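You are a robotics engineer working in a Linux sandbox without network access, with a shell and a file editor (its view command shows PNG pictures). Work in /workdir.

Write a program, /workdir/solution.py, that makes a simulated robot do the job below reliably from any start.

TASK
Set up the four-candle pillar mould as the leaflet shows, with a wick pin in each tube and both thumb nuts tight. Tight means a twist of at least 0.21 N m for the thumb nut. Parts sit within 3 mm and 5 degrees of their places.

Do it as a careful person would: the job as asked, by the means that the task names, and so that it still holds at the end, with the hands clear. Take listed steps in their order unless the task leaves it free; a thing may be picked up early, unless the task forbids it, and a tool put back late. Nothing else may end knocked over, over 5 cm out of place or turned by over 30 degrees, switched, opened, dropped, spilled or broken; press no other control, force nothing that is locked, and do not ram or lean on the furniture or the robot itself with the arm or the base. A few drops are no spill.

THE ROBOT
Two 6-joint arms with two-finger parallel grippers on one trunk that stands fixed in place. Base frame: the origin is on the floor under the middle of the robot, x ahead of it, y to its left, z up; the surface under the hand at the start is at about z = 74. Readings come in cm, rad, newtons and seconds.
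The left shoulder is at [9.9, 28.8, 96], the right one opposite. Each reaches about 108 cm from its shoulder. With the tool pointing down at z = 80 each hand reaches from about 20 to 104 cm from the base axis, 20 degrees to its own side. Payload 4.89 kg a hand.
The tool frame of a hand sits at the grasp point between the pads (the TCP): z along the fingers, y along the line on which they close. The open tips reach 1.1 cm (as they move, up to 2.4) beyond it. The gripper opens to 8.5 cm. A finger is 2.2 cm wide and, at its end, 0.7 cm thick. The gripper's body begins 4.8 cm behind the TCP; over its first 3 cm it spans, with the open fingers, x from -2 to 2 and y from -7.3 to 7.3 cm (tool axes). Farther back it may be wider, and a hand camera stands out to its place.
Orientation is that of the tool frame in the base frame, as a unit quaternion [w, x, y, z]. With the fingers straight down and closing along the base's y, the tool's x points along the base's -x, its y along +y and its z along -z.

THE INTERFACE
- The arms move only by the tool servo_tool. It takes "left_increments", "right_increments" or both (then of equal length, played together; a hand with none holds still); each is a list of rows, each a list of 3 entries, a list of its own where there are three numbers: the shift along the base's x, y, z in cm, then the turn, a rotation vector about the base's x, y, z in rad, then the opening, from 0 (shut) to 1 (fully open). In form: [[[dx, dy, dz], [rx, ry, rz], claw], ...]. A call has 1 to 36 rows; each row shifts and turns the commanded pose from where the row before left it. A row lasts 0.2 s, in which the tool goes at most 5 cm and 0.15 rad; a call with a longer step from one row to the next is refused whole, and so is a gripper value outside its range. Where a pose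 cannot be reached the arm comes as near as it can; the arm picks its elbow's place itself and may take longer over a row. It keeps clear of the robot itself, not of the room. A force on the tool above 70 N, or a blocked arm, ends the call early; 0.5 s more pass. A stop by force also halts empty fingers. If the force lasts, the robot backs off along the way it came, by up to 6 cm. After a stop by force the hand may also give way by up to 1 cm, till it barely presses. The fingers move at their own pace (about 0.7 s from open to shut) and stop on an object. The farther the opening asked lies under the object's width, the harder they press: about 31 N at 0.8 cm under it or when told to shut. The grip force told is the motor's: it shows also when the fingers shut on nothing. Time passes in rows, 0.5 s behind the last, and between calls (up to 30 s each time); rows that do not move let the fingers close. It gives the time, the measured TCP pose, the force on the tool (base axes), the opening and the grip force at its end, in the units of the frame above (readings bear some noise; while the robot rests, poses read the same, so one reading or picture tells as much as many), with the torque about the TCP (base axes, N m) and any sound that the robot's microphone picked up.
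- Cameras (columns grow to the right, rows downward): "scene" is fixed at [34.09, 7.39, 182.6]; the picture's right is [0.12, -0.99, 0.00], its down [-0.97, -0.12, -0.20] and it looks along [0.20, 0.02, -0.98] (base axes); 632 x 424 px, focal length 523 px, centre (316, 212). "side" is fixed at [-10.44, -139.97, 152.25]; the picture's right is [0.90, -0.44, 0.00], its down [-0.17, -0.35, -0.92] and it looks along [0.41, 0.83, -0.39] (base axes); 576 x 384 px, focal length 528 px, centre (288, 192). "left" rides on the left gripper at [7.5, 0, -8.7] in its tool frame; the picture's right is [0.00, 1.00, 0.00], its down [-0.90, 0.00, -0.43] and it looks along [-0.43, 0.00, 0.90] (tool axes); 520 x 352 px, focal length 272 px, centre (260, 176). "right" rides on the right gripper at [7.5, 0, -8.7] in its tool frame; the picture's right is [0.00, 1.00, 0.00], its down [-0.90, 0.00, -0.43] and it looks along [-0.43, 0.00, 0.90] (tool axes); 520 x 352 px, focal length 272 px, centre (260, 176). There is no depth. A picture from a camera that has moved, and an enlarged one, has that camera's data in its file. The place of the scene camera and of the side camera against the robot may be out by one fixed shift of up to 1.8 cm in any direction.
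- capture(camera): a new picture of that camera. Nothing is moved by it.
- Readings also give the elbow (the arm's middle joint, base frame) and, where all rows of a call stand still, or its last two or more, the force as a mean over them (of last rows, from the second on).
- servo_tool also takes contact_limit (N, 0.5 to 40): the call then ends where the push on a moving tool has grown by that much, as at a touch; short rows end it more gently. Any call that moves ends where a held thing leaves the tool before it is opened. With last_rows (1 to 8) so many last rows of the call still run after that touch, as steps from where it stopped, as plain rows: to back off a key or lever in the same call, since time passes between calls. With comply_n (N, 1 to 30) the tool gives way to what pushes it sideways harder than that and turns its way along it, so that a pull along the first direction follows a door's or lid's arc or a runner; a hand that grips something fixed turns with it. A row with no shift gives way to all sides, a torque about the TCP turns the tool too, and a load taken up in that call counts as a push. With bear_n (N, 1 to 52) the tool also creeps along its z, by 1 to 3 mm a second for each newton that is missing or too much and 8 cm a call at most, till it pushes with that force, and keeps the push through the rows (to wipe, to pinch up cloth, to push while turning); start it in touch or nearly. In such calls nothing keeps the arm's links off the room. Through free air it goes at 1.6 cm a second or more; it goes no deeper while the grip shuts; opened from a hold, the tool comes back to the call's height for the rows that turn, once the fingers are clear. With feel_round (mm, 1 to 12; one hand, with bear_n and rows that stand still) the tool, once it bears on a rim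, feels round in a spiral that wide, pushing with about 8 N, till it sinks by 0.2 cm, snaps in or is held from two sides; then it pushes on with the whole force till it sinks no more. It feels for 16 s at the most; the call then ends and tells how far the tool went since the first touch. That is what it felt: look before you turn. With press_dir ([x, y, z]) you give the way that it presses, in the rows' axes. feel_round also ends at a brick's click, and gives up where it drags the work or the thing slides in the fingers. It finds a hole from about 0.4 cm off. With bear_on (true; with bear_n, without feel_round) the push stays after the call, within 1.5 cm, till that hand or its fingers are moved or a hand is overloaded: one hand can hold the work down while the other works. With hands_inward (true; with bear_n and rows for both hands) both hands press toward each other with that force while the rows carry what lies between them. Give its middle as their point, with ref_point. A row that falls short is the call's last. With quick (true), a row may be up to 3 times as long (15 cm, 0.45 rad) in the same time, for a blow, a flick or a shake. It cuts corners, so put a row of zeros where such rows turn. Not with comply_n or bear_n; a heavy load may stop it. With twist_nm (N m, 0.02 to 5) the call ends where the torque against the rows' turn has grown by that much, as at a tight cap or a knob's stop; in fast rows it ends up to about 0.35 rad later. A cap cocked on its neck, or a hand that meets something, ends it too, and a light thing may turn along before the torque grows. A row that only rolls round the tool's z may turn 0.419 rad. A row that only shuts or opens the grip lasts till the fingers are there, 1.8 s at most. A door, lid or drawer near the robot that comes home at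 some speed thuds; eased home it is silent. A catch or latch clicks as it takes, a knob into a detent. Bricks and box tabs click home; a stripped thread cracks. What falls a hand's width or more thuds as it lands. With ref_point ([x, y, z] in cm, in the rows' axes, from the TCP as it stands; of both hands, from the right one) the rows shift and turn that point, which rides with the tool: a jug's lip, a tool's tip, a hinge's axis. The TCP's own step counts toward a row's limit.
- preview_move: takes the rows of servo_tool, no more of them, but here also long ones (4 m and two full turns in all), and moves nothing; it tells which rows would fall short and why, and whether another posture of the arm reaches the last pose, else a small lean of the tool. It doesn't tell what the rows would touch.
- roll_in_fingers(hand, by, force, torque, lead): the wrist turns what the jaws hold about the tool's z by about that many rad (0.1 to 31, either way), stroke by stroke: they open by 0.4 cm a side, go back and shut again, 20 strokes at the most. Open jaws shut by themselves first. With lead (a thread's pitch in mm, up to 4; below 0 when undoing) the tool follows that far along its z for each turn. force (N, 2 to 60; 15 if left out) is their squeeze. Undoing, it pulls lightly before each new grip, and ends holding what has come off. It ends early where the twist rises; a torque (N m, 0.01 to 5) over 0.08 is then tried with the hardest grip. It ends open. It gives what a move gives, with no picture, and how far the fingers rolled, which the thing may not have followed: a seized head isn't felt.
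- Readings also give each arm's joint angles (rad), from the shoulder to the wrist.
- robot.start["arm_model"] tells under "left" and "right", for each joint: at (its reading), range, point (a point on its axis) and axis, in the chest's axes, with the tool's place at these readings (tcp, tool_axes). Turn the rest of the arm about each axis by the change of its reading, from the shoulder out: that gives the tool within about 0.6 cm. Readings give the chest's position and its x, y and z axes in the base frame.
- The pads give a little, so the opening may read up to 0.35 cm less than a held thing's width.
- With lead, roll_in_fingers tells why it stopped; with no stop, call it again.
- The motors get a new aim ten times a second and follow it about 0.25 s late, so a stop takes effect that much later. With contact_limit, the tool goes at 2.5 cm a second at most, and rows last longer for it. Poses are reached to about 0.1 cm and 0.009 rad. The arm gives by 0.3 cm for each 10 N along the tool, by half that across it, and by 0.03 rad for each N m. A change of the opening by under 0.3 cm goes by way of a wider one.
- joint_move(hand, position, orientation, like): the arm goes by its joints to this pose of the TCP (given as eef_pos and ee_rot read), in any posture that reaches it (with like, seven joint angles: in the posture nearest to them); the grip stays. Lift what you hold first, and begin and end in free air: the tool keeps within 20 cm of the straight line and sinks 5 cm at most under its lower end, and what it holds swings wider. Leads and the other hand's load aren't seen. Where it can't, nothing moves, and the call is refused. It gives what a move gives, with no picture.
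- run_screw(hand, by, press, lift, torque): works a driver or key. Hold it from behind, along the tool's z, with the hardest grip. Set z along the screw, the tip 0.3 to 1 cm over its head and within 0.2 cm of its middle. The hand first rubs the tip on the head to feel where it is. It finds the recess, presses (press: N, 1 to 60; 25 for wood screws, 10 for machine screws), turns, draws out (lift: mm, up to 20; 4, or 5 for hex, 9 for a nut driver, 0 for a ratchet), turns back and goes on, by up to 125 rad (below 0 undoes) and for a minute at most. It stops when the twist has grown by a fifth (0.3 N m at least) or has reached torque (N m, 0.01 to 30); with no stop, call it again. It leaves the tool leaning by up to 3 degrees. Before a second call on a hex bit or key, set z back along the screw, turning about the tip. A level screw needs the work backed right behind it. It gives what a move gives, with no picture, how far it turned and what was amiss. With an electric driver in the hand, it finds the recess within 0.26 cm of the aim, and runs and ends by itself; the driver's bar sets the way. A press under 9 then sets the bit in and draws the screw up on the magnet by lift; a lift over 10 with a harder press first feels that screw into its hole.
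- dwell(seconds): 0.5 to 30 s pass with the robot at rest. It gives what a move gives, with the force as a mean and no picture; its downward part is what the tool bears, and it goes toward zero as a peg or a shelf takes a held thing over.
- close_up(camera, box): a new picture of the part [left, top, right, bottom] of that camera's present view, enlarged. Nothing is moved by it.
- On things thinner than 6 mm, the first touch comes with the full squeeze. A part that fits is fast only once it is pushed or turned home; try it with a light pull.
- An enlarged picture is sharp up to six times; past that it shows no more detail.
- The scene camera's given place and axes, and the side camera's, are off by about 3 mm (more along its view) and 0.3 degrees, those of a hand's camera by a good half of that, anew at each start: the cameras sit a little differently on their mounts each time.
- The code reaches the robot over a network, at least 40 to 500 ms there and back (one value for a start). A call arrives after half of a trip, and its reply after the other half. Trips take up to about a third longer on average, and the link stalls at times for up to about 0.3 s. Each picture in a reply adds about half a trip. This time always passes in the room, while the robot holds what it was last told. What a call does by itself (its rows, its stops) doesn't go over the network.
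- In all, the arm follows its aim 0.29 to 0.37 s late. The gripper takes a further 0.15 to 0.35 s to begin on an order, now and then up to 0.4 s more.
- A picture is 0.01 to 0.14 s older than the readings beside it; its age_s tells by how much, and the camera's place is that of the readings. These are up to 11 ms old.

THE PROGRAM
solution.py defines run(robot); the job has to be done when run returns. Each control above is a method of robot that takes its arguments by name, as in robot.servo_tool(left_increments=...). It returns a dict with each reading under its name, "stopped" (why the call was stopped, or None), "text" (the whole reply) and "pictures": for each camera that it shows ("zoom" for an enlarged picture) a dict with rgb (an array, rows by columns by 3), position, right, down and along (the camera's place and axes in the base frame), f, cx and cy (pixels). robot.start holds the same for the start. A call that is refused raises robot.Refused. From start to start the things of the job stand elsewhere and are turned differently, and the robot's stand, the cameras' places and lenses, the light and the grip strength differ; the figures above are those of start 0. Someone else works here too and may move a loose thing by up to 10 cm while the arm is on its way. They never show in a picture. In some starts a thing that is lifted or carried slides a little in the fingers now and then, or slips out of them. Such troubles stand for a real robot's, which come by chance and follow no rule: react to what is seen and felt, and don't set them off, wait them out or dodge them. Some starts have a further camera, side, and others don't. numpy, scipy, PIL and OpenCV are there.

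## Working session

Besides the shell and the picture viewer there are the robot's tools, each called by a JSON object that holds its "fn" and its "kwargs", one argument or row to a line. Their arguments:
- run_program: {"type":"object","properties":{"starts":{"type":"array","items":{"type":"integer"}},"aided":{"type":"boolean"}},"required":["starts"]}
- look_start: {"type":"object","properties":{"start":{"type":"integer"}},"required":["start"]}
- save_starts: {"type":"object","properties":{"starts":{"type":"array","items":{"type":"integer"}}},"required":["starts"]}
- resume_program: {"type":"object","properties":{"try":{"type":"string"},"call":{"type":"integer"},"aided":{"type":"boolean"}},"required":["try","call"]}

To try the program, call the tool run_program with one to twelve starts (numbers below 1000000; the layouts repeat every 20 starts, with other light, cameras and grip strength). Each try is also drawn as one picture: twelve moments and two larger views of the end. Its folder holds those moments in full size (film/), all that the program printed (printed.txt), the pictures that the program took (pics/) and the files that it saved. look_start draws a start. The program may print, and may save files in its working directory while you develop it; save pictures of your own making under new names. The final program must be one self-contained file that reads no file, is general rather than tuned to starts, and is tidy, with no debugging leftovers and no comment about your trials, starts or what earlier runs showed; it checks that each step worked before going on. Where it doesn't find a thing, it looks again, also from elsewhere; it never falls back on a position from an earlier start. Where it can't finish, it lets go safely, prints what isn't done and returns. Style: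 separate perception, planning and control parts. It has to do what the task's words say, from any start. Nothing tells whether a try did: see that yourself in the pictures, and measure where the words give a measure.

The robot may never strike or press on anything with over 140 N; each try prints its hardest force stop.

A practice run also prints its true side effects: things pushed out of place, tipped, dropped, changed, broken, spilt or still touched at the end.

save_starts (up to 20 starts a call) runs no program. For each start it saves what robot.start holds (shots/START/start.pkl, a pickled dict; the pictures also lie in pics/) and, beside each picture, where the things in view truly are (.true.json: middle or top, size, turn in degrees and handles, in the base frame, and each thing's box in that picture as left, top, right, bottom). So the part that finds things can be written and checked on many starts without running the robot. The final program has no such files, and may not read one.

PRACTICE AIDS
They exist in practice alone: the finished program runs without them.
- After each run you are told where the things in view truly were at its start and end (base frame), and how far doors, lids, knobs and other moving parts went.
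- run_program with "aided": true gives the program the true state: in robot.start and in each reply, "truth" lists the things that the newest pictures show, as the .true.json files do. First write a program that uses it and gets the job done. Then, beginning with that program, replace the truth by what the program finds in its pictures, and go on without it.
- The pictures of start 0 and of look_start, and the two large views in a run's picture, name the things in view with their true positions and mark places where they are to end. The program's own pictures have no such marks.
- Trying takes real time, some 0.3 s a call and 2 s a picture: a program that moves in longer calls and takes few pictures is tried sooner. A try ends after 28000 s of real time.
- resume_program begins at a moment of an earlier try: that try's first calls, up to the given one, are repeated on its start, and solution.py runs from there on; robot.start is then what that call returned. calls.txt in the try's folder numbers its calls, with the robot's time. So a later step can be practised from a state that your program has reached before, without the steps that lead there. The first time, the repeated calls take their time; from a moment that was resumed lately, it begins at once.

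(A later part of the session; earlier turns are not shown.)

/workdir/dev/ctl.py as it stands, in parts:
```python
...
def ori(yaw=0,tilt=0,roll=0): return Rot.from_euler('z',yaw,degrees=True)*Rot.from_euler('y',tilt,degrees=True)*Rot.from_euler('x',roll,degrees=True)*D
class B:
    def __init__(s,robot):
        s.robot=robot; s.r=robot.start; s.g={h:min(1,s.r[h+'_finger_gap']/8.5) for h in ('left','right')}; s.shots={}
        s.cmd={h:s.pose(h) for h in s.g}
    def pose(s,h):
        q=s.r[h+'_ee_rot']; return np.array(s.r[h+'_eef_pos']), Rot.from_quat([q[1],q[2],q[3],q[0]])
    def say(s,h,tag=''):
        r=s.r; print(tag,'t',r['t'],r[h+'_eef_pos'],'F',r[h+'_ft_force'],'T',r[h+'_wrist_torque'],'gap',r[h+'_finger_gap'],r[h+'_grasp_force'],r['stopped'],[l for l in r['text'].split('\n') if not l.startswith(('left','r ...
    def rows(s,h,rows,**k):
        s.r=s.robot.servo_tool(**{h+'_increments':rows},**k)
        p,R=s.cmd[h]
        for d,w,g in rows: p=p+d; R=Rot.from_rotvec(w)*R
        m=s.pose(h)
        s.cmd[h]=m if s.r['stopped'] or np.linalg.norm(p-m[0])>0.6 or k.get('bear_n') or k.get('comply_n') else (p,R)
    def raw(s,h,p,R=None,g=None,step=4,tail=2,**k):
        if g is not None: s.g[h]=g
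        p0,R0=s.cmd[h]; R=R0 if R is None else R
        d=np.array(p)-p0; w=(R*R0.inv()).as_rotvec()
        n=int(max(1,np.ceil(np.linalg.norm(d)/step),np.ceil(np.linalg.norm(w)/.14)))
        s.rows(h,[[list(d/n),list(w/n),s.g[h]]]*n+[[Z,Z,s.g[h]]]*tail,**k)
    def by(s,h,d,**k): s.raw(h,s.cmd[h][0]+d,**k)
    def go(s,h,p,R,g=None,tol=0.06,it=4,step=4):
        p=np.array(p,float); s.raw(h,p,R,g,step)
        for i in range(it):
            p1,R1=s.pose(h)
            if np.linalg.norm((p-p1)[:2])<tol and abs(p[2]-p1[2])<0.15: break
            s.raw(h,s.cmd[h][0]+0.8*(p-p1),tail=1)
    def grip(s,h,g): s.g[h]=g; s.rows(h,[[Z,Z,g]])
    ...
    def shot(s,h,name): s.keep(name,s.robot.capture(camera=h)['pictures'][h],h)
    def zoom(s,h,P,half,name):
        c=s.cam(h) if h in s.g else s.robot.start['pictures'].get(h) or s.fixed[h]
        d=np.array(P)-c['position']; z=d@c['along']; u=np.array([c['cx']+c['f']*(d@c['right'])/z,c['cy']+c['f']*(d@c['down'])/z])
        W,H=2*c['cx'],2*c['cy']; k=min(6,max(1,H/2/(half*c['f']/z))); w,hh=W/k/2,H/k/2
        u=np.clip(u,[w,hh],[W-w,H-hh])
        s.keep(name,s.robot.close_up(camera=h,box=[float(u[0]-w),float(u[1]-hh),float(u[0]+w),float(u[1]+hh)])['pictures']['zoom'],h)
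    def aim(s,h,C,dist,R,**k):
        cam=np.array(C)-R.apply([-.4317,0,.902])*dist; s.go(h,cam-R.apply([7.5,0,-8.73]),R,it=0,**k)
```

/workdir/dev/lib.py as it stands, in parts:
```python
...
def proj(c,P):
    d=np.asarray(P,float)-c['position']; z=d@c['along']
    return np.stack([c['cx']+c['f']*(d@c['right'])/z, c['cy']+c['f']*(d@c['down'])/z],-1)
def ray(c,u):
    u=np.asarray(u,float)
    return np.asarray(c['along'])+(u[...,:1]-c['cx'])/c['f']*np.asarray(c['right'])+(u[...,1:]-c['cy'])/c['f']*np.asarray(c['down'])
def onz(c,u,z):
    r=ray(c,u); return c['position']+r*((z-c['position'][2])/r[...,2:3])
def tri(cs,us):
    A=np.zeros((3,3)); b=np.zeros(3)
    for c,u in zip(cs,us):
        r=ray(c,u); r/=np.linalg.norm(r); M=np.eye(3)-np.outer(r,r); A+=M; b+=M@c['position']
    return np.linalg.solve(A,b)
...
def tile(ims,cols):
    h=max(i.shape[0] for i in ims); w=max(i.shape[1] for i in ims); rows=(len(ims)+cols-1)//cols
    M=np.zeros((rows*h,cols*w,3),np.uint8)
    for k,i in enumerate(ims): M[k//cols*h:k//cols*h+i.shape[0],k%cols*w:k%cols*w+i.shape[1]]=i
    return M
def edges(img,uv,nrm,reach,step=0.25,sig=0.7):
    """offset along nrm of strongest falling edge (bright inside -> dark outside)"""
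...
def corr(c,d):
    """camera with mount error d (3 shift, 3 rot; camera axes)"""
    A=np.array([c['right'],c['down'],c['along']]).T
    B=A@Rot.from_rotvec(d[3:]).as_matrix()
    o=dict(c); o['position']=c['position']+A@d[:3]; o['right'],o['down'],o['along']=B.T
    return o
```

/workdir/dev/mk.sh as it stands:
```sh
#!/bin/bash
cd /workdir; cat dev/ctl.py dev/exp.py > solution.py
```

```bash
cd /workdir/dev; cat >> lib.py <<'E'
def fitcirc(cams,imgs,p0,free=(1,1,1,1),pol=1,reaches=(8,4,2,2),thr=4,arc=None):
    """circle x,y,z,r ; pol=1 bright inside"""
    p=np.array(p0,float); free=np.array(free,bool); th=np.linspace(0,2*np.pi,72,endpoint=False); u=np.c_[np.cos(th),np.sin(th),0*th]
    for reach in reaches:
        obs=[]
        for c,g in zip(cams,imgs):
            P=p[:3]+p[3]*u; uv=proj(c,P); tg=proj(c,P+0.01*np.cross([0,0,1],u))-uv
            n=np.c_[tg[:,1],-tg[:,0]]; n/=np.linalg.norm(n,axis=1)[:,None]; n*=np.sign(((proj(c,P+0.01*u)-uv)*n).sum(1))[:,None]
            o,s=edges(g*pol,uv,n,reach); ok=s>thr
            if arc is not None:
                v=c['position']-p[:3]; v[2]=0; ok&=arc*(u@v/np.linalg.norm(v))>-0.1
            obs.append((ok,uv+o[:,None]*n,n))
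        def res(q):
            pp=p.copy(); pp[free]=q
            return np.concatenate([((proj(c,pp[:3]+pp[3]*u)-e)*n).sum(1)[ok] for c,(ok,e,n) in zip(cams,obs)])
        f=least_squares(res,p[free],loss='cauchy',f_scale=0.4); p[free]=f.x
    return p,np.median(abs(f.fun)),len(f.fun)
def draw(c,circs,k=1):
    im=cv2.resize(c['rgb'],None,fx=k,fy=k,interpolation=cv2.INTER_CUBIC); th=np.linspace(0,2*np.pi,40,endpoint=False); u=np.c_[np.cos(th),np.sin(th),0*th]
    for p in circs:
        for q in proj(c,np.array(p[:3])+p[3]*u)*k: cv2.circle(im,(int(q[0]),int(q[1])),0,(0,255,255),1)
    return im
E
python3 - <<'E'
from lib import *
np.set_printoptions(suppress=True,linewidth=200,precision=3)
S=pickle.load(open('../runs/006_start1/shots.pkl','rb'))
d=np.array([0.105,-0.025,0.281,-0.0038,-0.002,-0.002]); d=np.load('cal2.npy')[8:]
S={k:corr(c,d) for k,c in S.items()}
g=lambda k:S[k]['rgb'].astype(float).min(2)
k=1.25
P=tri([S['stud0-1'],S['stud7-1']],[(212*k,110*k),((1036-832)*k,226*k)]); print(P)
ks=['stud0-1','stud7-1','stud5-1']
print(fitcirc([S[k] for k in ks],[g(k) for k in ks],[*P,0.3],reaches=(4,3,2)))
ks=['stud01','stud71','stud51']
print(fitcirc([S[k] for k in ks],[g(k) for k in ks],[P[0],-1.81-P[1],P[2],0.3],reaches=(4,3,2)))
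ks=['rec1','rec4','rec7']
print('rec',fitcirc([S[k] for k in ks],[g(k) for k in ks],[67.94,1.8,75.6,1.25],pol=-1,reaches=(3,2),thr=2))
print('rec',fitcirc([S[k] for k in ks],[g(k) for k in ks],[67.94,1.8,75.5,1.13],pol=-1,reaches=(3,2),thr=2))
ks=['tr1','tr4','tr7']
def T(us): return tri([S[a] for a in ks],[((u[0]-416*i)*k,(u[1]-563)*k) for i,u in enumerate(us)])
E=T([(106,735),(544,717),(1058,779)]); print('ear',E)
print(fitcirc([S[k] for k in ks],[g(k) for k in ks],[*E,0.45],pol=-1))
E=T([(255,723),(665,712),(1064,658)]); print('hole',E)
print(fitcirc([S[k] for k in ks],[g(k) for k in ks],[*E,1.6],pol=-1))
print('corner',T([(145,659),(571,682),(987,763)]),T([(158,832),(602,781),(1146,755)]))
ks=[f'base{i}' for i in (0,4,5,7,8)]
for j in range(4):
    print(fitcirc([S[k] for k in ks],[g(k) for k in ks],[E[0]-0.087*5.4*j,E[1]+5.38*j,E[2],1.6],pol=-1,reaches=(3,2)))
print(fitcirc([S[k] for k in ks],[g(k) for k in ks],[77.3,13.4,75,.45],pol=-1,reaches=(3,2)))
Image.fromarray(tile([S[k]['rgb'] for k in ['stud01','stud71','stud51']],3)).resize((1040,235)).save('m.png')
E
```

```text
[ 67.984 -13.728  88.998]
(array([ 67.974, -13.71 ,  89.042,   0.306]), np.float64(0.3538387013060893), 168)
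(array([67.927, 11.874, 89.061,  0.343]), np.float64(0.7216113392193927), 99)
rec (array([67.956,  1.806, 75.621,  1.254]), np.float64(0.39456978191150854), 181)
rec (array([67.952,  1.804, 75.489,  1.132]), np.float64(0.29963946774554007), 216)
ear [ 79.413 -11.972  74.874]
(array([ 79.412, -11.951,  74.91 ,   0.476]), np.float64(0.473335297349855), 216)
hole [78.987 -7.207 74.95 ]
(array([79.046, -7.261, 74.844,  1.592]), np.float64(0.2213882358155355), 191)
corner [ 76.776 -10.604  75.401] [81.632 -9.827 76.376]
(array([79.033, -7.273, 74.833,  1.56 ]), np.float64(0.17808138647801003), 310)
(array([78.569, -1.898, 74.845,  1.561]), np.float64(0.181280515632378), 337)
(array([78.105,  3.481, 74.854,  1.555]), np.float64(0.21647387166925314), 337)
(array([77.641,  8.846, 74.869,  1.549]), np.float64(0.27608273720491505), 337)
(array([77.233, 13.53 , 74.912,  0.426]), np.float64(0.18270853656547248), 216)
```

```bash
cd /workdir; python3 - <<'E'
s=open('dev/ctl.py').read()
s=s.replace("r=s.r; print(tag,","r=s.r; log(tag,").replace("r['stopped'],[l for l in r['text'].split('\\n') if not l.startswith(('left','right','chest','t:'))])","[l[:260] for l in r['text'].split('\\n') if not l.startswith(('left','right','chest','t:'))])")
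s=s.replace("class B:","def log(*a): print(*a,file=open('log.txt','a'))\nclass B:")
open('dev/ctl.py','w').write(s)
E
cat > dev/exp.py <<'E'
def run(robot):
    b=B(robot); h='left'
    T=np.array([60,15,110.])
    b.go(h,T,ori(),it=2)
    b.raw('right',[60,-25,115]); b.raw('right',[60,-25,115],ori(90))
    b.aim('right',T+[0,0,7],42,ori(90,-65))
    b.zoom('right',T+[0,0,9],15,'g_side')
    b.go(h,T,ori(90),it=2)
    for g in (1,0.6,0.3,0.05):
        b.grip(h,g); b.raw(h,T); b.zoom('right',T+[0,0,4],8,f'g_{g}')
    b.zoom('right',T+[0,0,14],18,'g_all')
    b.raw(h,T,ori())
    b.zoom('right',T+[0,0,4],8,f'g_side2')
    # seal
    S=np.array([79.9,24.1,0])
    b.go(h,S+[0,0,95],ori(),0.6,it=0); b.go(h,S+[0,0,78.6],ori()); b.go(h,S+[0,0,77.25],ori()); b.grip(h,0.25); b.say(h,'seal grip')
    b.shot(h,'seal_held')
    b.raw(h,S+[0,0,100]); b.raw(h,T-[0,10,-5],ori(0,0,-70))
    p,R=b.pose(h); b.zoom('right',p+R.apply([0,0,3]),3,'seal_under')
    b.raw(h,T-[0,10,-5],ori(0,0,-35))
    p,R=b.pose(h); b.zoom('right',p+R.apply([0,0,3]),3,'seal_under2')
    b.raw(h,S+[0,0,100],ori()); b.go(h,S+[0,0,77.4],ori()); b.grip(h,0.6); b.raw(h,S+[0,0,100])
    # trough
    S=np.array([78.35,0.75,0]); Y=-85
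    b.go(h,S+[0,0,100],ori(Y),0.85,it=0); b.go(h,S+[0,0,78.6],ori(Y)); b.go(h,S+[0,0,76.7],ori(Y)); b.grip(h,0.4); b.say(h,'trough grip')
    b.shot(h,'trough_held')
    b.raw(h,S+[0,0,105]); b.say(h,'lifted'); b.raw(h,T+[0,0,5],ori(-90)); b.raw(h,T+[0,0,5],ori(-90,50))
    b.raw(h,T+[0,0,5],ori(-90,0));b.raw(h,T+[0,0,5],ori(0,0)); b.raw(h,T+[0,0,5],ori(0,0,-70))
    p,R=b.pose(h); b.zoom('right',p+R.apply([0,0,2]),10,'tr_under'); b.zoom('right',p+R.apply([10.5,0,2]),3.5,'tr_under2')
    b.raw(h,T+[0,0,5],ori(0,0,-30))
    p,R=b.pose(h); b.zoom('right',p+R.apply([10.5,0,2]),3.5,'tr_under3'); b.say(h,'end')
E
dev/mk.sh
```

```text
(no output)
```

{"fn": "run_program", "kwargs": {
  "starts": [1],
  "aided": true
}}

```text
start 1: the program ran to its end; ended at 110 s after 68 calls; force stops 0; side effects: gang trough is still touched; picture: runs/007_start1/film.png
truly, at the start (base frame, cm): wick pin middle [63.0, 27.5, 80.6], turned -103.0 degrees; mould seal middle [70.5, 28.9, 75.0], turned -76.0 degrees; mould tube middle [86.9, -6.7, 78.5], turned 79.0 degrees; wick pin middle [62.1, 23.0, 80.6], turned -114.0 degrees; mould seal middle [80.7, 42.6, 75.0], turned -114.0 degrees; mould tube middle [79.3, -28.3, 78.5], turned -111.0 degrees; wick pin middle [62.4, 18.5, 80.6], turned -70.0 degrees; mould seal middle [79.9, 24.1, 75.0], turned -29.0 degrees; mould tube middle [56.9, -16.4, 78.5], turned 148.0 degrees; wick pin middle [59.0, 5.0, 80.6], turned -113.0 degrees; mould seal middle [54.9, -5.8, 75.0], turned 118.0 degrees; mould tube middle [68.7, -31.9, 78.5], turned 37.0 degrees; pouring trough middle [78.4, 0.7, 75.1], turned -85.0 degrees; spacer sleeve middle [52.2, 15.3, 75.0], turned 158.0 degrees; spacer sleeve middle [65.5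, -20.6, 75.0], turned -56.0 degrees; thumb nut middle [48.2, -29.9, 74.8], turned 82.0 degrees
truly, at the end (base frame, cm): wick pin middle [63.0, 27.5, 80.6], turned -103.0 degrees; mould seal middle [70.5, 28.9, 75.0], turned -76.0 degrees; mould tube middle [86.9, -6.7, 78.5], turned 79.0 degrees; wick pin middle [62.1, 23.0, 80.6], turned -114.0 degrees; mould seal middle [80.7, 42.6, 75.0], turned -114.0 degrees; mould tube middle [79.3, -28.3, 78.5], turned -111.0 degrees; wick pin middle [62.4, 18.5, 80.6], turned -70.0 degrees; mould seal middle [79.9, 24.1, 75.0], turned -29.0 degrees; mould tube middle [56.9, -16.4, 78.5], turned 148.0 degrees; wick pin middle [59.0, 5.0, 80.6], turned -113.0 degrees; mould seal middle [54.9, -5.8, 75.0], turned 118.0 degrees; mould tube middle [68.7, -31.9, 78.5], turned 37.0 degrees; pouring trough middle [60.1, 14.2, 113.4], turned 0.0 degrees; spacer sleeve middle [52.2, 15.3, 75.0], turned 158.0 degrees; spacer sleeve middle [65.5, -20.6, 75.0], turned -56.0 degrees; thumb nut middle [48.2, -29.9, 74.8], turned 82.0 degrees
```

```bash
cd /workdir/dev; cat > sh.py <<'E'
import sys,glob
from lib import *
from PIL import ImageDraw
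run=sorted(glob.glob('/workdir/runs/*'))[-1] if sys.argv[1]=='-' else glob.glob('/workdir/runs/'+sys.argv[1]+'*')[0]
S=pickle.load(open(run+'/shots.pkl','rb'))
cols=int(sys.argv[2]); sc=float(sys.argv[3]); ks=sys.argv[4:] or list(S)
ims=[]
for k in ks:
    im=Image.fromarray(S[k]['rgb']); im=im.resize((int(520*sc),int(352*sc)),Image.LANCZOS); ImageDraw.Draw(im).text((3,3),k,fill=(255,255,0)); ims.append(np.array(im))
Image.fromarray(tile(ims,cols)).save('/workdir/dev/m.png')
E
cat ../runs/$(ls ../runs | tail -1)/log.txt; python3 sh.py - 3 1 g_side g_all g_side2 g_1 g_0.6 g_0.05 seal_held seal_under seal_under2 trough_held tr_under tr_under2
```

```text
seal grip t 54.6 [79.92, 24.03, 77.34] F [-0.3, -0.5, -0.4] T [0.03, 0.02, 0.01] gap 3.3 21.3 []
trough grip t 88.7 [78.33, 0.7, 76.79] F [-1.5, 0.5, 2.0] T [-0.06, -0.09, -0.04] gap 5.4 22.0 []
lifted t 91.9 [78.37, 0.49, 104.76] F [-0.8, 0.0, -3.1] T [0.02, 0.02, -0.02] gap 5.4 21.8 []
end t 109.5 [60.02, 15.06, 114.88] F [0.6, 0.5, -2.7] T [0.02, -0.01, -0.03] gap 5.4 21.8 []
```

View /workdir/dev/m.png

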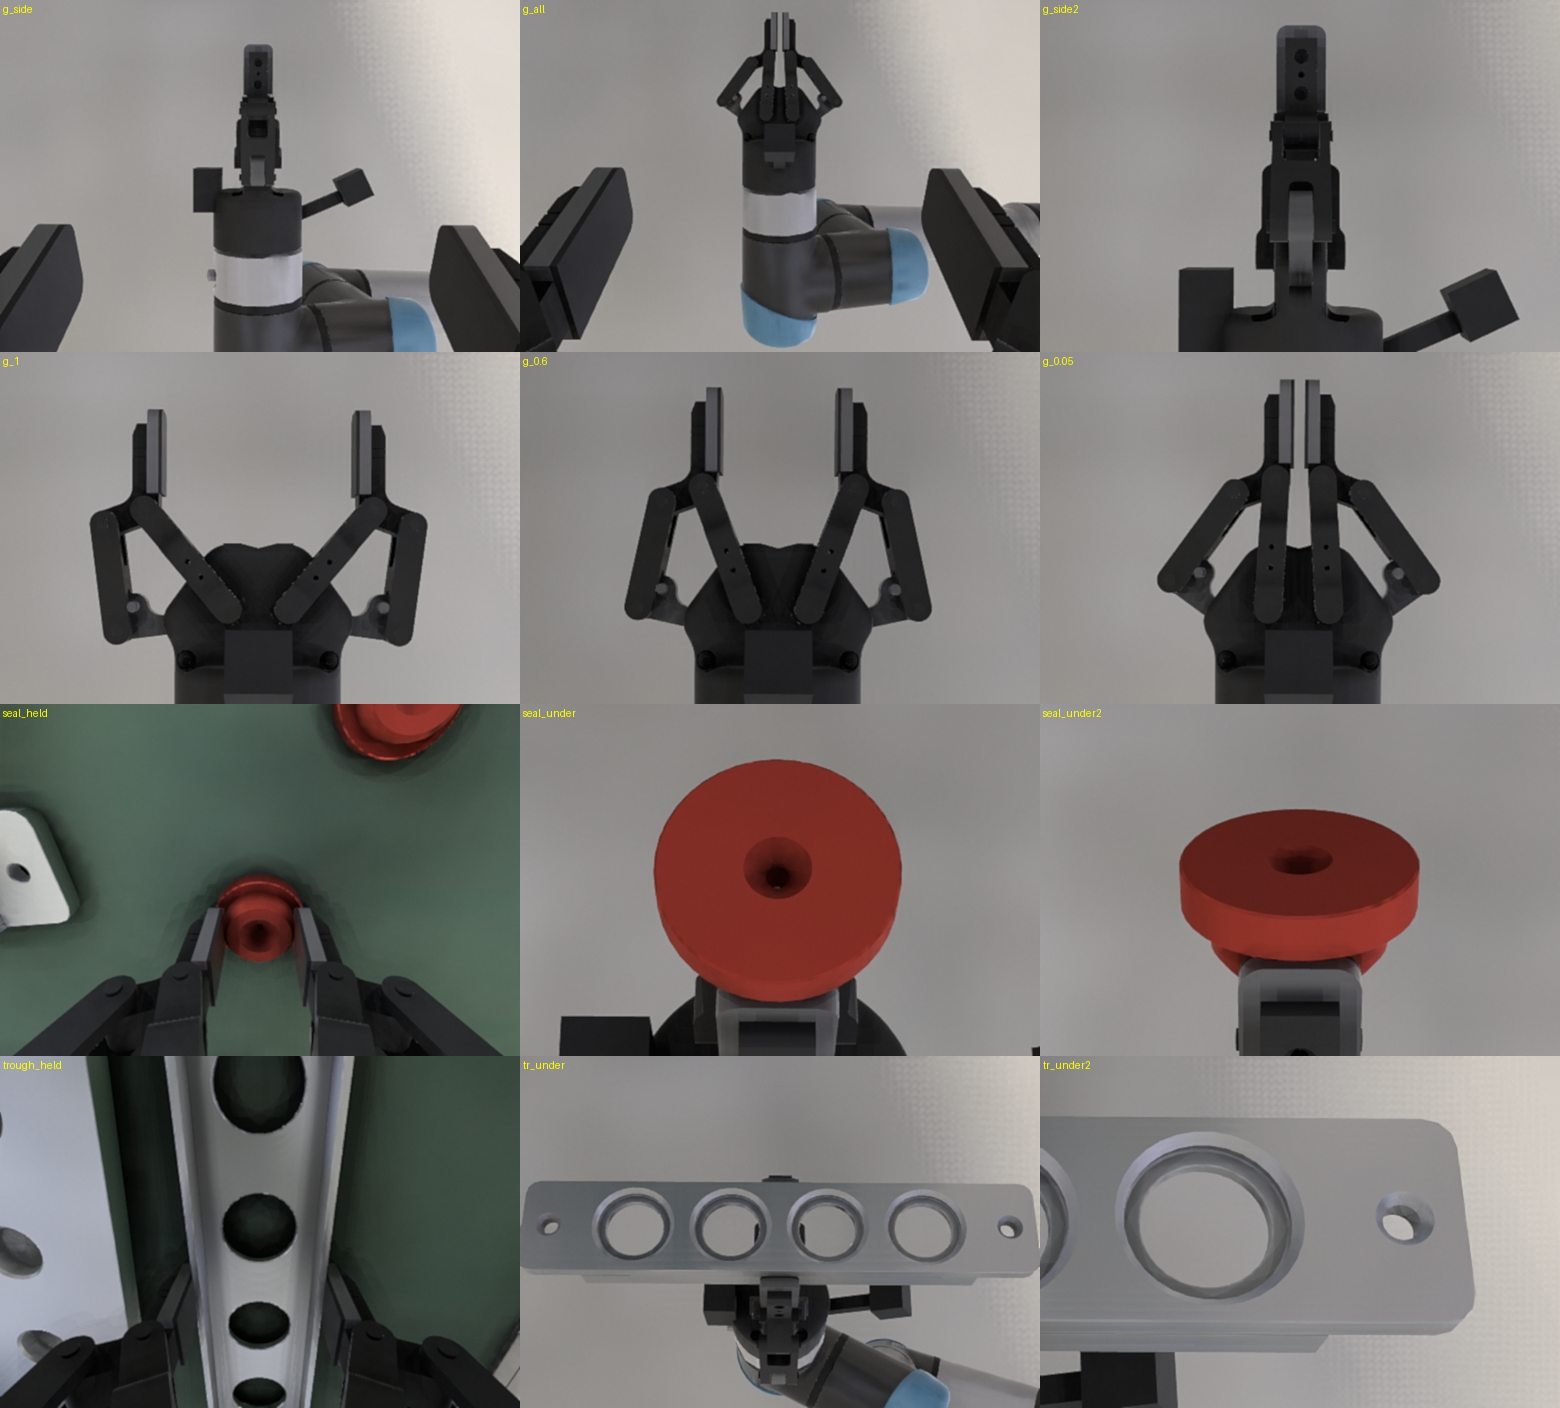

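```bash
cd /workdir/dev; python3 - <<'E'
from lib import *
np.set_printoptions(suppress=True,linewidth=200,precision=3)
d=np.load('cal2.npy')[8:]
L=lambda n,dd=d:corr(pickle.load(open(f'../runs/003_start1/{n}.pkl','rb')),dd)
c=L('nut_a'); im=c['rgb'].astype(float); y=im[...,0]
P=onz(c,[222,237],75.6); print('nut',fitcirc([c],[y],[*P,1.5],(1,1,0,1)),fitcirc([c],[y],[*P,.4],(1,1,0,1),pol=-1))
c=L('sp_a'); im=c['rgb'].astype(float); 
P=onz(c,[270,210],76); print('sp',fitcirc([c],[im[...,1]-im[...,0]],[*P,.95],(1,1,0,1),pol=-1,thr=1,arc=-1),fitcirc([c],[im[...,0]],[*P,.45],(1,1,0,1),pol=-1,thr=1))
c=L('tube_a'); im=c['rgb'].astype(float); 
P=onz(c,[260,220],83); print('tube',fitcirc([c],[im[...,2]],[*P,2],(1,1,0,1)),fitcirc([c],[im[...,2]],[*P,1.75],(1,1,0,1),pol=-1))
z=np.zeros(6)
c=L('pin_a',z); im=c['rgb'].astype(float); 
P=onz(c,[266,188],74.8); print('pin',fitcirc([c],[im[...,0]],[*P,1.1],(1,1,0,1)), 'rod px',c['f'],c['position'])
c=L('seal_a',z); im=c['rgb'].astype(float); 
P=onz(c,[267,214],76); print('seal',fitcirc([c],[im[...,0]],[*P,1.45],(1,1,0,1),thr=1),fitcirc([c],[im[...,0]],[*P,0.9],(1,1,0,1),pol=-1,thr=1))
S=pickle.load(open('../runs/007_start1/shots.pkl','rb'))
c=corr(S['seal_under2'],d); print(c['f'],c['position'],c['r']['left_eef_pos'])
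# gripper outline in the tool frame
for k,pts in (('g_1',[(165,58),(147,58),(133,72),(133,135),(90,167),(103,280),(165,142),(205,205),(258,196),(165,268),(175,330)]),('g_0.6',[(202,36),(185,36),(172,52),(170,125),(131,143),(104,257)]),('g_0.05',[(254,28),(240,28),(226,43),(224,118),(190,133),(117,228)])):
    c=corr(S[k],d); p=np.array(c['r']['left_eef_pos']); r=ray(c,pts); t=(p[1]-1.1-c['position'][1])/r[:,1]; Q=c['position']+r*t[:,None]-p
    print(k,c['r']['left_finger_gap'],Q[:,[0,2]].round(1).tolist())
E
cat > exp.py <<'E'
BC=np.array([67.94,-0.908,0]); AX=np.array([np.cos(1.5722),np.sin(1.5722),0])
def up(z): return np.array([0,0,z])
def run(robot):
    b=B(robot); h='left'
    b.raw('right',[55,-45,110])
    for i,P in enumerate([(59,5,0),(62.4,18.5,0),(62.1,23,0),(63,27.5,0)]):
        P=np.array(P); T=BC+AX*5.4*(i-1.5)+np.array([[0,0,0],[.12,0,0],[0,.15,0],[-.25,0,0]][i])
        b.go(h,P+up(100),ori(),0.25,it=0); b.go(h,P+up(87),ori()); b.grip(h,0); b.say(h,'pin grip')
        z0=b.pose(h)[0][2]
        b.raw(h,P+up(104)); b.raw(h,T+up(104)); b.go(h,T+up(z0+2.2),ori()); b.say(h,'above')
        b.zoom(h,T+up(76),2.5,f'pin{i}')
        b.by(h,[0,0,-2.2],step=0.15,contact_limit=4); b.say(h,f'down {b.pose(h)[0][2]-z0:.2f}')
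        if i==3: b.rows(h,[[Z,Z,0]]*2,bear_n=8,feel_round=3); b.say(h,f'feel {b.pose(h)[0][2]-z0:.2f}')
        b.zoom(h,T+up(76),2.5,f'pin{i}b')
        b.grip(h,0.25); b.by(h,[0,0,10])
    for i,P in enumerate([(70.5,28.9,0),(79.9,24.1,0)]):
        P=np.array(P); T=BC+AX*5.4*(i-1.5)+np.array([[0,0,0],[.15,0,0]][i])
        b.go(h,P+up(100),ori(),0.55,it=0); b.go(h,P+up(79),ori());b.go(h,P+up(77.25),ori()); b.grip(h,0.25); b.say(h,'seal grip')
        z0=b.pose(h)[0][2]-74
        b.raw(h,P+up(100)); b.raw(h,T+up(100)); b.go(h,T+up(88.5+z0),ori()); b.say(h,'above')
        b.by(h,[0,0,-3],step=0.3,contact_limit=4); b.say(h,'down')
        b.go(h,T+up(83.7),ori(),it=0,step=0.5); b.say(h,'down')
        b.zoom(h,T+up(81),5,f'seal{i}')
        b.grip(h,0.5); b.say(h,'let go'); b.by(h,[0,0,10]); b.say(h,'up')
        b.zoom(h,T+up(81),8,f'seal{i}b')
E
./mk.sh
```

```text
nut (array([ 72.281, -21.4  ,  75.6  ,   1.429]), np.float64(0.07525039261691557), 72) (array([ 72.282, -21.399,  75.6  ,   0.428]), np.float64(0.04668178645412341), 72)
sp (array([ 65.417, -20.543,  76.   ,   0.949]), np.float64(0.17126706437636743), 38) (array([ 65.37 , -20.551,  76.   ,   0.441]), np.float64(0.08686263278838395), 72)
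tube (array([ 68.617, -31.819,  83.   ,   1.978]), np.float64(0.1899946621219888), 72) (array([ 68.613, -31.818,  83.   ,   1.699]), np.float64(0.2057010764253011), 72)
pin (array([63.094, 27.556, 74.8  ,  1.108]), np.float64(0.18556718379452272), 68) rod px 1620.8 [ 52.81  26.95 100.65]
seal (array([70.638, 28.93 , 76.   ,  1.461]), np.float64(0.17093425663954132), 64) (array([70.635, 28.933, 76.   ,  0.911]), np.float64(0.08458449266851503), 69)
1631.3 [ 59.969 -26.675 116.688] [60.03, 4.97, 114.98]
g_1 8.5 [[4.0, -0.9], [4.8, -0.9], [5.4, -0.3], [5.4, 2.5], [7.3, 3.9], [6.7, 8.8], [4.0, 2.8], [2.3, 5.5], [-0.1, 5.1], [4.0, 8.3], [3.6, 11.0]]
g_0.6 5.14 [[2.4, -1.9], [3.2, -1.9], [3.7, -1.2], [3.8, 2.0], [5.5, 2.8], [6.7, 7.8]]
g_0.05 0.42 [[0.2, -2.2], [0.8, -2.2], [1.4, -1.6], [1.5, 1.7], [3.0, 2.4], [6.1, 6.5]]
```

{"fn": "run_program", "kwargs": {
  "starts": [1],
  "aided": true
}}

```text
start 1: the program ran to its end; ended at 191 s after 105 calls; force stops 1, the hardest at 79 N; side effects: none; picture: runs/008_start1/film.png
truly, at the start (base frame, cm): wick pin middle [63.0, 27.5, 80.6], turned -103.0 degrees; mould seal middle [70.5, 28.9, 75.0], turned -76.0 degrees; mould tube middle [86.9, -6.7, 78.5], turned 79.0 degrees; wick pin middle [62.1, 23.0, 80.6], turned -114.0 degrees; mould seal middle [80.7, 42.6, 75.0], turned -114.0 degrees; mould tube middle [79.3, -28.3, 78.5], turned -111.0 degrees; wick pin middle [62.4, 18.5, 80.6], turned -70.0 degrees; mould seal middle [79.9, 24.1, 75.0], turned -29.0 degrees; mould tube middle [56.9, -16.4, 78.5], turned 148.0 degrees; wick pin middle [59.0, 5.0, 80.6], turned -113.0 degrees; mould seal middle [54.9, -5.8, 75.0], turned 118.0 degrees; mould tube middle [68.7, -31.9, 78.5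], turned 37.0 degrees; pouring trough middle [78.4, 0.7, 75.1], turned -85.0 degrees; spacer sleeve middle [52.2, 15.3, 75.0], turned 158.0 degrees; spacer sleeve middle [65.5, -20.6, 75.0], turned -56.0 degrees; thumb nut middle [48.2, -29.9, 74.8], turned 82.0 degrees
truly, at the end (base frame, cm): wick pin middle [71.7, 5.6, 76.1], turned -97.0 degrees; mould seal middle [67.8, -9.2, 76.6], turned -75.0 degrees; mould tube middle [86.9, -6.7, 78.5], turned 79.0 degrees; wick pin middle [66.6, -1.0, 81.3], turned -98.0 degrees; mould seal middle [80.7, 42.6, 75.0], turned -114.0 degrees; mould tube middle [79.3, -28.3, 78.5], turned -111.0 degrees; wick pin middle [66.8, -4.4, 81.3], turned -61.0 degrees; mould seal middle [69.8, -4.1, 76.6], turned 172.0 degrees; mould tube middle [56.9, -16.4, 78.5], turned 148.0 degrees; wick pin middle [59.4, 4.8, 80.6], turned -113.0 degrees; mould seal middle [54.9, -5.8, 75.0], turned 118.0 degrees; mould tube middle [68.7, -31.9, 78.5], turned 37.0 degrees; pouring trough middle [78.4, 0.7, 75.1], turned -85.0 degrees; spacer sleeve middle [52.2, 15.3, 75.0], turned 158.0 degrees; spacer sleeve middle [65.5, -20.6, 75.0], turned -56.0 degrees; thumb nut middle [48.2, -29.9, 74.8], turned 82.0 degrees
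```

```bash
cd /workdir/dev; cut -c1-330 ../runs/$(ls ../runs | tail -1)/log.txt | sed 's/the force on the tool changed.*//'; python3 sh.py - 4 0.7
```

```text
pin grip t 11.8 [58.97, 4.99, 87.02] F [0.5, -0.1, -0.9] T [-0.01, 0.0, 0.01] gap 0.27 16.9 []
above t 20.9 [67.96, -9.05, 89.13] F [0.0, 0.0, 0.8] T [0.01, -0.03, -0.05] gap 0.0 18.4 []
down -0.24 t 25.4 [67.97, -9.3, 86.78] F [-1.2, 0.2, -0.4] T [0.03, -0.02, 0.02] gap 0.0 18.1 []
pin grip t 38.2 [62.41, 18.48, 87.08] F [-0.1, 0.9, 0.4] T [0.0, 0.01, 0.01] gap 0.29 17.2 []
above t 46.2 [68.1, -3.59, 89.2] F [0.8, -0.5, -0.6] T [-0.01, -0.01, 0.02] gap 0.29 17.4 []
down 0.92 t 49.2 [68.06, -3.44, 88.0] F [0.5, -0.6, 1.1] T [-0.14, -0.08, -0.01] gap 0.29 17.1 ["stopped in row 10 (left hand): 
pin grip t 60.4 [62.09, 23.01, 87.08] F [-0.3, 0.1, -0.4] T [0.02, 0.0, -0.05] gap 0.27 16.9 []
above t 69.6 [67.92, 1.95, 89.29] F [-0.5, -0.3, 0.3] T [0.0, 0.02, -0.04] gap 0.27 16.7 []
down 1.60 t 72.2 [68.02, 1.86, 88.68] F [0.5, -0.1, 0.6] T [0.0, -0.01, 0.03] gap 0.27 16.6 ["stopped in row 8 (left hand): 
pin grip t 86.9 [62.94, 27.49, 87.03] F [-0.4, -0.3, -0.2] T [0.02, 0.0, 0.02] gap 0.3 16.9 []
above t 98.6 [67.64, 7.16, 89.24] F [0.4, -0.2, 0.2] T [0.01, 0.01, 0.03] gap 0.3 16.8 []
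down 1.59 t 101.2 [67.63, 7.06, 88.62] F [0.8, 0.1, -0.1] T [0.0, -0.05, -0.03] gap 0.3 16.9 ["stopped in row 8 (left hand): 
feel 1.36 t 118.6 [67.78, 7.23, 88.39] F [0.4, -1.4, 7.7] T [-0.08, 0.0, 0.02] gap 0.3 17.1 ['the left tool went since the first touch: [0.09, 0.18, -0.22]']
seal grip t 136.6 [70.49, 28.89, 77.23] F [-0.3, -0.6, 0.8] T [-0.02, 0.04, 0.0] gap 3.32 22.0 []
above t 145.4 [67.9, -8.98, 91.63] F [0.6, 0.3, 0.6] T [0.02, -0.01, 0.03] gap 3.32 21.9 []
down t 148.7 [67.92, -8.93, 88.61] F [-0.5, -0.6, -0.8] T [0.01, -0.04, 0.02] gap 3.32 21.7 []
down t 152.1 [68.17, -8.83, 84.77] F [-4.8, 11.6, 29.0] T [-1.53, -0.01, -0.23] gap 3.32 22.0 []
let go t 153.8 [68.19, -8.84, 84.52] F [-5.8, 11.6, 22.9] T [-1.73, -0.16, -0.26] gap 4.36 0.5 []
up t 155.7 [68.34, -8.74, 93.5] F [-0.3, 0.4, 0.3] T [0.01, 0.0, 0.04] gap 4.33 0.0 []
seal grip t 171.8 [79.93, 24.09, 77.28] F [0.4, 0.3, 0.5] T [0.0, -0.01, -0.01] gap 3.34 21.7 []
above t 182.8 [68.11, -3.6, 91.76] F [-0.7, 0.0, -0.5] T [0.02, 0.03, 0.0] gap 3.3 22.0 []
down t 184.3 [68.15, -3.75, 91.13] F [0.4, 0.3, 0.1] T [0.02, 0.02, -0.02] gap 3.3 22.0 ["stopped in row 4 (left hand): 
down t 186.9 [68.63, -4.0, 90.97] F [-0.3, 0.1, 4.5] T [-0.04, 0.08, 0.02] gap 3.3 21.9 ['stops so far: 1, the hardest at 79 N', 'stopped in row 10 (left hand): the force on the tool passed its limit at 79 N (the readings are from after the stop); the commanded pose is now the measured one']
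let go t 189.1 [68.66, -4.05, 91.0] F [0.2, -0.6, 0.1] T [-0.01, -0.01, 0.04] gap 4.24 0.1 ['heard: thud', 'stops so far: 1, the hardest at 79 N']
up t 190.9 [68.49, -3.87, 100.67] F [0.1, -0.4, 0.2] T [-0.03, 0.0, -0.02] gap 4.24 0.1 ['stops so far: 1, the hardest at 79 N']
```

View /workdir/dev/m.png

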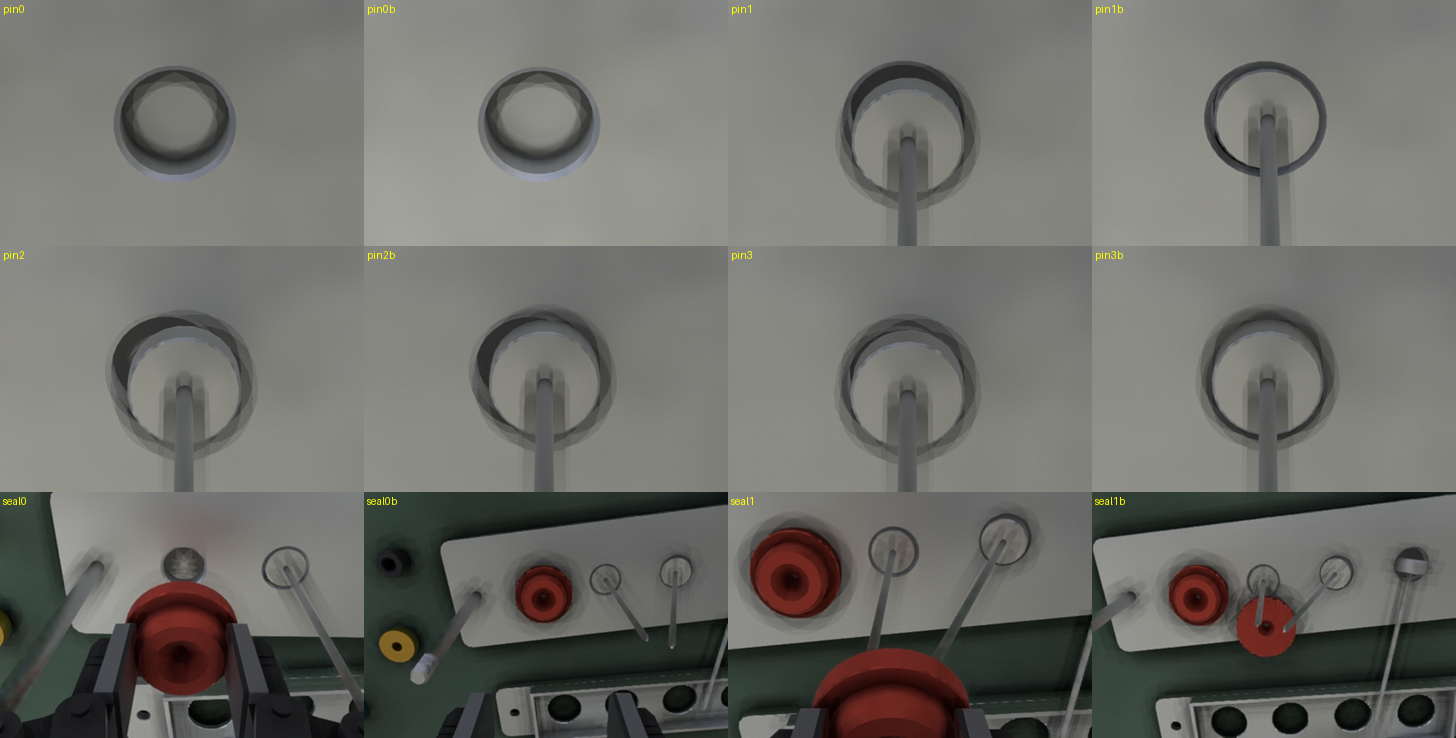

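```bash
cd /workdir/dev; cat > exp.py <<'E'
def run(robot):
    b=B(robot); h='left'
    b.raw('right',[55,-45,110])
    rng=np.random.default_rng(0)
    def e(): return (b.pose(h)[0]-b.cmd[h][0]).round(2)
    for k in range(7):
        P=np.array([68,0,112.])+rng.uniform(-6,6,3)*[1,2,0]; R=ori(90*(k%2))
        out=[]
        b.raw(h,P,R); out.append(e())
        b.by(h,[0,0,-8]); out.append(e())
        b.by(h,[0,0,0]); out.append(e())
        b.by(h,[0,0,-1],step=0.15); out.append(e())
        b.by(h,[0,0,-.5],step=0.1); out.append(e())
        b.by(h,[0,0,-.5],step=0.5); out.append(e())
        b.by(h,[0,0,-1],step=0.15,contact_limit=5); out.append(e())
        pts=[np.array([np.cos(i*1.3),np.sin(i*1.3),0])*0.35*(1-i/12) for i in range(13)]
        b.rows(h,[[list(d),Z,1] for d in np.diff([np.zeros(3)]+pts,axis=0)]+[[Z,Z,1]]*2); out.append(e())
        b.by(h,[0,0,-1],step=0.15); out.append(e())
        log(k,' '.join('(%5.2f %5.2f %5.2f)'%tuple(o) for o in out))
    log('fix loops')
    for k in range(6):
        P=np.array([68,0,104.])+rng.uniform(-6,6,3)*[1,2,0]; R=ori(90*(k%2))
        b.raw(h,P+[0,0,8],R); b.raw(h,P); out=[]
        for i in range(8):
            d=b.pose(h)[0]-P; out.append(d)
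            b.by(h,-0.6*d*[1,1,0]+[0,0,-0.2*(k>2)],step=0.08 if k%3==2 else 1,tail=2)
        log(k,' '.join('(%5.2f %5.2f)'%tuple(o[:2]) for o in out))
E
./mk.sh
```

```text
(no output)
```

{"fn": "run_program", "kwargs": {
  "starts": [1],
  "aided": true
}}

```text
start 1: the program ran to its end; ended at 262 s after 124 calls; force stops 0; side effects: none; picture: runs/009_start1/film.png
truly, at the start (base frame, cm): wick pin middle [63.0, 27.5, 80.6], turned -103.0 degrees; mould seal middle [70.5, 28.9, 75.0], turned -76.0 degrees; mould tube middle [86.9, -6.7, 78.5], turned 79.0 degrees; wick pin middle [62.1, 23.0, 80.6], turned -114.0 degrees; mould seal middle [80.7, 42.6, 75.0], turned -114.0 degrees; mould tube middle [79.3, -28.3, 78.5], turned -111.0 degrees; wick pin middle [62.4, 18.5, 80.6], turned -70.0 degrees; mould seal middle [79.9, 24.1, 75.0], turned -29.0 degrees; mould tube middle [56.9, -16.4, 78.5], turned 148.0 degrees; wick pin middle [59.0, 5.0, 80.6], turned -113.0 degrees; mould seal middle [54.9, -5.8, 75.0], turned 118.0 degrees; mould tube middle [68.7, -31.9, 78.5], turned 37.0 degrees; pouring trough middle [78.4, 0.7, 75.1], turned -85.0 degrees; spacer sleeve middle [52.2, 15.3, 75.0], turned 158.0 degrees; spacer sleeve middle [65.5, -20.6, 75.0], turned -56.0 degrees; thumb nut middle [48.2, -29.9, 74.8], turned 82.0 degrees
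truly, at the end (base frame, cm): wick pin middle [63.0, 27.5, 80.6], turned -103.0 degrees; mould seal middle [70.5, 28.9, 75.0], turned -76.0 degrees; mould tube middle [86.9, -6.7, 78.5], turned 79.0 degrees; wick pin middle [62.1, 23.0, 80.6], turned -114.0 degrees; mould seal middle [80.7, 42.6, 75.0], turned -114.0 degrees; mould tube middle [79.3, -28.3, 78.5], turned -111.0 degrees; wick pin middle [62.4, 18.5, 80.6], turned -70.0 degrees; mould seal middle [79.9, 24.1, 75.0], turned -29.0 degrees; mould tube middle [56.9, -16.4, 78.5], turned 148.0 degrees; wick pin middle [59.0, 5.0, 80.6], turned -113.0 degrees; mould seal middle [54.9, -5.8, 75.0], turned 118.0 degrees; mould tube middle [68.7, -31.9, 78.5], turned 37.0 degrees; pouring trough middle [78.4, 0.7, 75.1], turned -85.0 degrees; spacer sleeve middle [52.2, 15.3, 75.0], turned 158.0 degrees; spacer sleeve middle [65.5, -20.6, 75.0], turned -56.0 degrees; thumb nut middle [48.2, -29.9, 74.8], turned 82.0 degrees
```

```bash
cd /workdir/dev; cat ../runs/$(ls ../runs | tail -1)/log.txt
```

```text
0 ( 0.13 -0.23  0.03) ( 0.06  0.11 -0.04) ( 0.06  0.10 -0.02) (-0.03  0.07  0.06) ( 0.01  0.03 -0.04) ( 0.03  0.03 -0.12) ( 0.06  0.13  0.01) (-0.03  0.02 -0.03) ( 0.08  0.07  0.03)
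1 ( 0.05  0.03 -0.10) (-0.12  0.05  0.07) (-0.11  0.05  0.09) (-0.10  0.05  0.15) (-0.11  0.12  0.13) ( 0.03  0.08  0.09) ( 0.03  0.09  0.04) (-0.02  0.10  0.06) (-0.11  0.05  0.06)
2 (-0.06  0.05  0.13) ( 0.12  0.31  0.32) ( 0.12  0.30  0.33) (-0.08  0.11  0.10) ( 0.00  0.08  0.09) (-0.07  0.09  0.02) (-0.03 -0.02  0.15) ( 0.07 -0.02  0.10) (-0.06  0.16  0.08)
3 (-0.03  0.05  0.27) (-0.04  0.05  0.29) (-0.04  0.04  0.30) (-0.04  0.06  0.18) ( 0.04 -0.01  0.20) (-0.01 -0.08  0.20) ( 0.03  0.09  0.10) ( 0.04  0.05  0.06) (-0.07 -0.00  0.17)
4 ( 0.00  0.00  0.00) ( 0.04  0.24 -0.05) ( 0.03  0.23 -0.05) ( 0.03  0.34  0.09) (-0.02  0.24 -0.04) ( 0.02  0.34 -0.01) (-0.03  0.27  0.04) (-0.04  0.22  0.03) ( 0.02  0.28  0.09)
5 ( 0.06  0.18 -0.05) ( 0.11  0.42 -0.14) ( 0.11  0.42 -0.14) (-0.04  0.27 -0.00) ( 0.05  0.20  0.08) (-0.04  0.37  0.11) (-0.03  0.35  0.03) ( 0.10  0.37  0.07) ( 0.09  0.31  0.14)
6 (-0.03  0.37  0.11) ( 0.00  0.00  0.00) ( 0.00  0.00  0.01) (-0.29 -0.29  0.30) (-0.32 -0.17  0.32) (-0.33 -0.17  0.31) (-0.25 -0.24  0.27) (-0.37 -0.18  0.28) ( 0.00  0.00  0.00)
fix loops
0 (-0.16  0.36) (-0.08  0.09) ( 0.05 -0.07) (-0.03 -0.02) ( 0.04 -0.07) ( 0.19 -0.01) ( 0.08 -0.06) (-0.00 -0.03)
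1 ( 0.20 -0.03) ( 0.15  0.11) (-0.00 -0.02) ( 0.01 -0.03) ( 0.05  0.07) ( 0.05  0.07) (-0.09  0.01) (-0.09  0.01)
2 ( 0.14  0.02) ( 0.14  0.02) ( 0.02  0.07) ( 0.02  0.07) (-0.02 -0.04) (-0.03 -0.04) ( 0.01  0.06) ( 0.13  0.01)
3 ( 0.22  0.01) ( 0.10  0.04) ( 0.08 -0.05) (-0.02 -0.01) (-0.05  0.01) (-0.05 -0.02) ( 0.11  0.06) ( 0.02  0.10)
4 (-0.03  0.14) ( 0.07  0.09) ( 0.08 -0.06) ( 0.09  0.01) ( 0.03  0.04) ( 0.03  0.02) ( 0.02  0.04) ( 0.00 -0.06)
5 ( 0.27 -0.02) ( 0.06  0.04) (-0.07  0.02) ( 0.04  0.08) (-0.01 -0.01) (-0.01 -0.01) (-0.03 -0.01) ( 0.03  0.07)
```

```bash
cd /workdir/dev; python3 - <<'E'
s=open('ctl.py').read()
s=s.replace("        m=s.pose(h)\n","        m=s.pose(h)\n        if s.r['stopped'] and 'changed by as much' not in s.r['stopped'] or 'heard' in s.r['text']: s.say(h,'   !')\n")
s=s.replace("l[:260]","l[:60 if 'changed by as much' in l else 400]")
s=s.replace("""        p=np.array(p,float); s.raw(h,p,R,g,step)
""","""        p=np.array(p,float); s.cmd[h]=s.pose(h); s.raw(h,p,R,g,step)
""")
s=s.replace("s.raw(h,s.cmd[h][0]+0.8*(p-p1),tail=1)","s.raw(h,s.cmd[h][0]+0.7*(p-p1),tail=2)")
open('ctl.py','w').write(s)
E
cat > exp.py <<'E'
BC=np.array([67.94,-0.908,0]); AX=np.array([np.cos(1.5722),np.sin(1.5722),0])
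def up(z): return np.array([0,0,z])
def truth(b,h,name,P):
    r=b.robot.capture(camera=h)
    c=[np.array(t['centre']) for t in r['truth'] if t['name']==name]
    return min(c,key=lambda q:np.linalg.norm(q[:2]-P[:2]))*[1,1,0]
def pick(b,h,P,R,z,w,name,tag,zc,half):
    P=np.array(P,float)
    for k in range(3):
        b.go(h,P+up(100),R,(w+1.6)/8.5,it=0); b.go(h,P+up(z+6),R,it=0); b.zoom(h,P+up(zc),half*1.5,tag+'_look')
        b.go(h,P+up(z+1.5),R,it=1); b.go(h,P+up(z),R); b.grip(h,0); b.say(h,tag+' grip'); p=b.pose(h)[0]
        b.zoom(h,P+up(zc),half,tag+'_grip')
        b.by(h,[0,0,3],step=1)
        if b.r[h+'_finger_gap']>0.1: b.by(h,[0,0,15])
        if b.r[h+'_finger_gap']>0.1: return p-P-up(74)
        b.go(h,P+up(100),R,it=0); P=truth(b,h,name,P)
def seat(b,h,T,R,z0,z1,tag,lim=4):
    for k in range(4):
        b.go(h,T+up(z0),R,tol=0.05,it=5); b.say(h,tag+' above')
        b.by(h,[0,0,z1-z0-0.5],step=0.2,contact_limit=lim); e=b.pose(h)[0]-T-up(z1); b.say(h,tag+f' down {e.round(2)}')
        if e[2]<0.3: break
def run(robot):
    b=B(robot); h='left'
    b.raw('right',[45,-50,110])
    for i,P in enumerate([(59,5,0),(62.4,18.5,0),(62.1,23,0),(63,27.5,0)]):
        o=pick(b,h,P,ori(),87,0.4,'wick pin',f'pin{i}',76,3.5); T=BC+AX*5.4*(i-1.5)+o*[1,0,1]
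        b.go(h,T+up(91),ori(),it=0); b.go(h,T+up(78.5),ori(),it=0); b.shot(h,f'pin{i}_over'); b.zoom(h,T*[1,1,0]+up(78),3,f'pin{i}_held')
        seat(b,h,T,ori(),75.9,74.8,f'pin{i}')
        b.grip(h,0.25); b.by(h,[0,0,10])
    b.shot(h,'pins_done')
    for i,P in enumerate([(70.5,28.9,0),(79.9,24.1,0),(80.7,42.6,0),(54.9,-5.8,0)]):
        R=ori(-90)
        o=pick(b,h,P,R,77.25,3.4,'mould seal',f'seal{i}',76,3); T=BC+AX*5.4*(i-1.5)+o*[0,1,1]
        b.go(h,T+up(93),R,it=0); b.shot(h,f'seal{i}_over'); p,R1=b.pose(h); b.zoom(h,p-up(1.3),3,f'seal{i}_held')
        seat(b,h,T,R,88.4,81,f'seal{i}')
        b.grip(h,0.5); b.say(h,'let go'); b.by(h,[0,0,12]); b.zoom(h,T*[1,1,0]+up(79),6,f'seal{i}_done')
    b.go(h,[40,40,112],ori(),1,it=0)
E
./mk.sh
```

```text
(no output)
```

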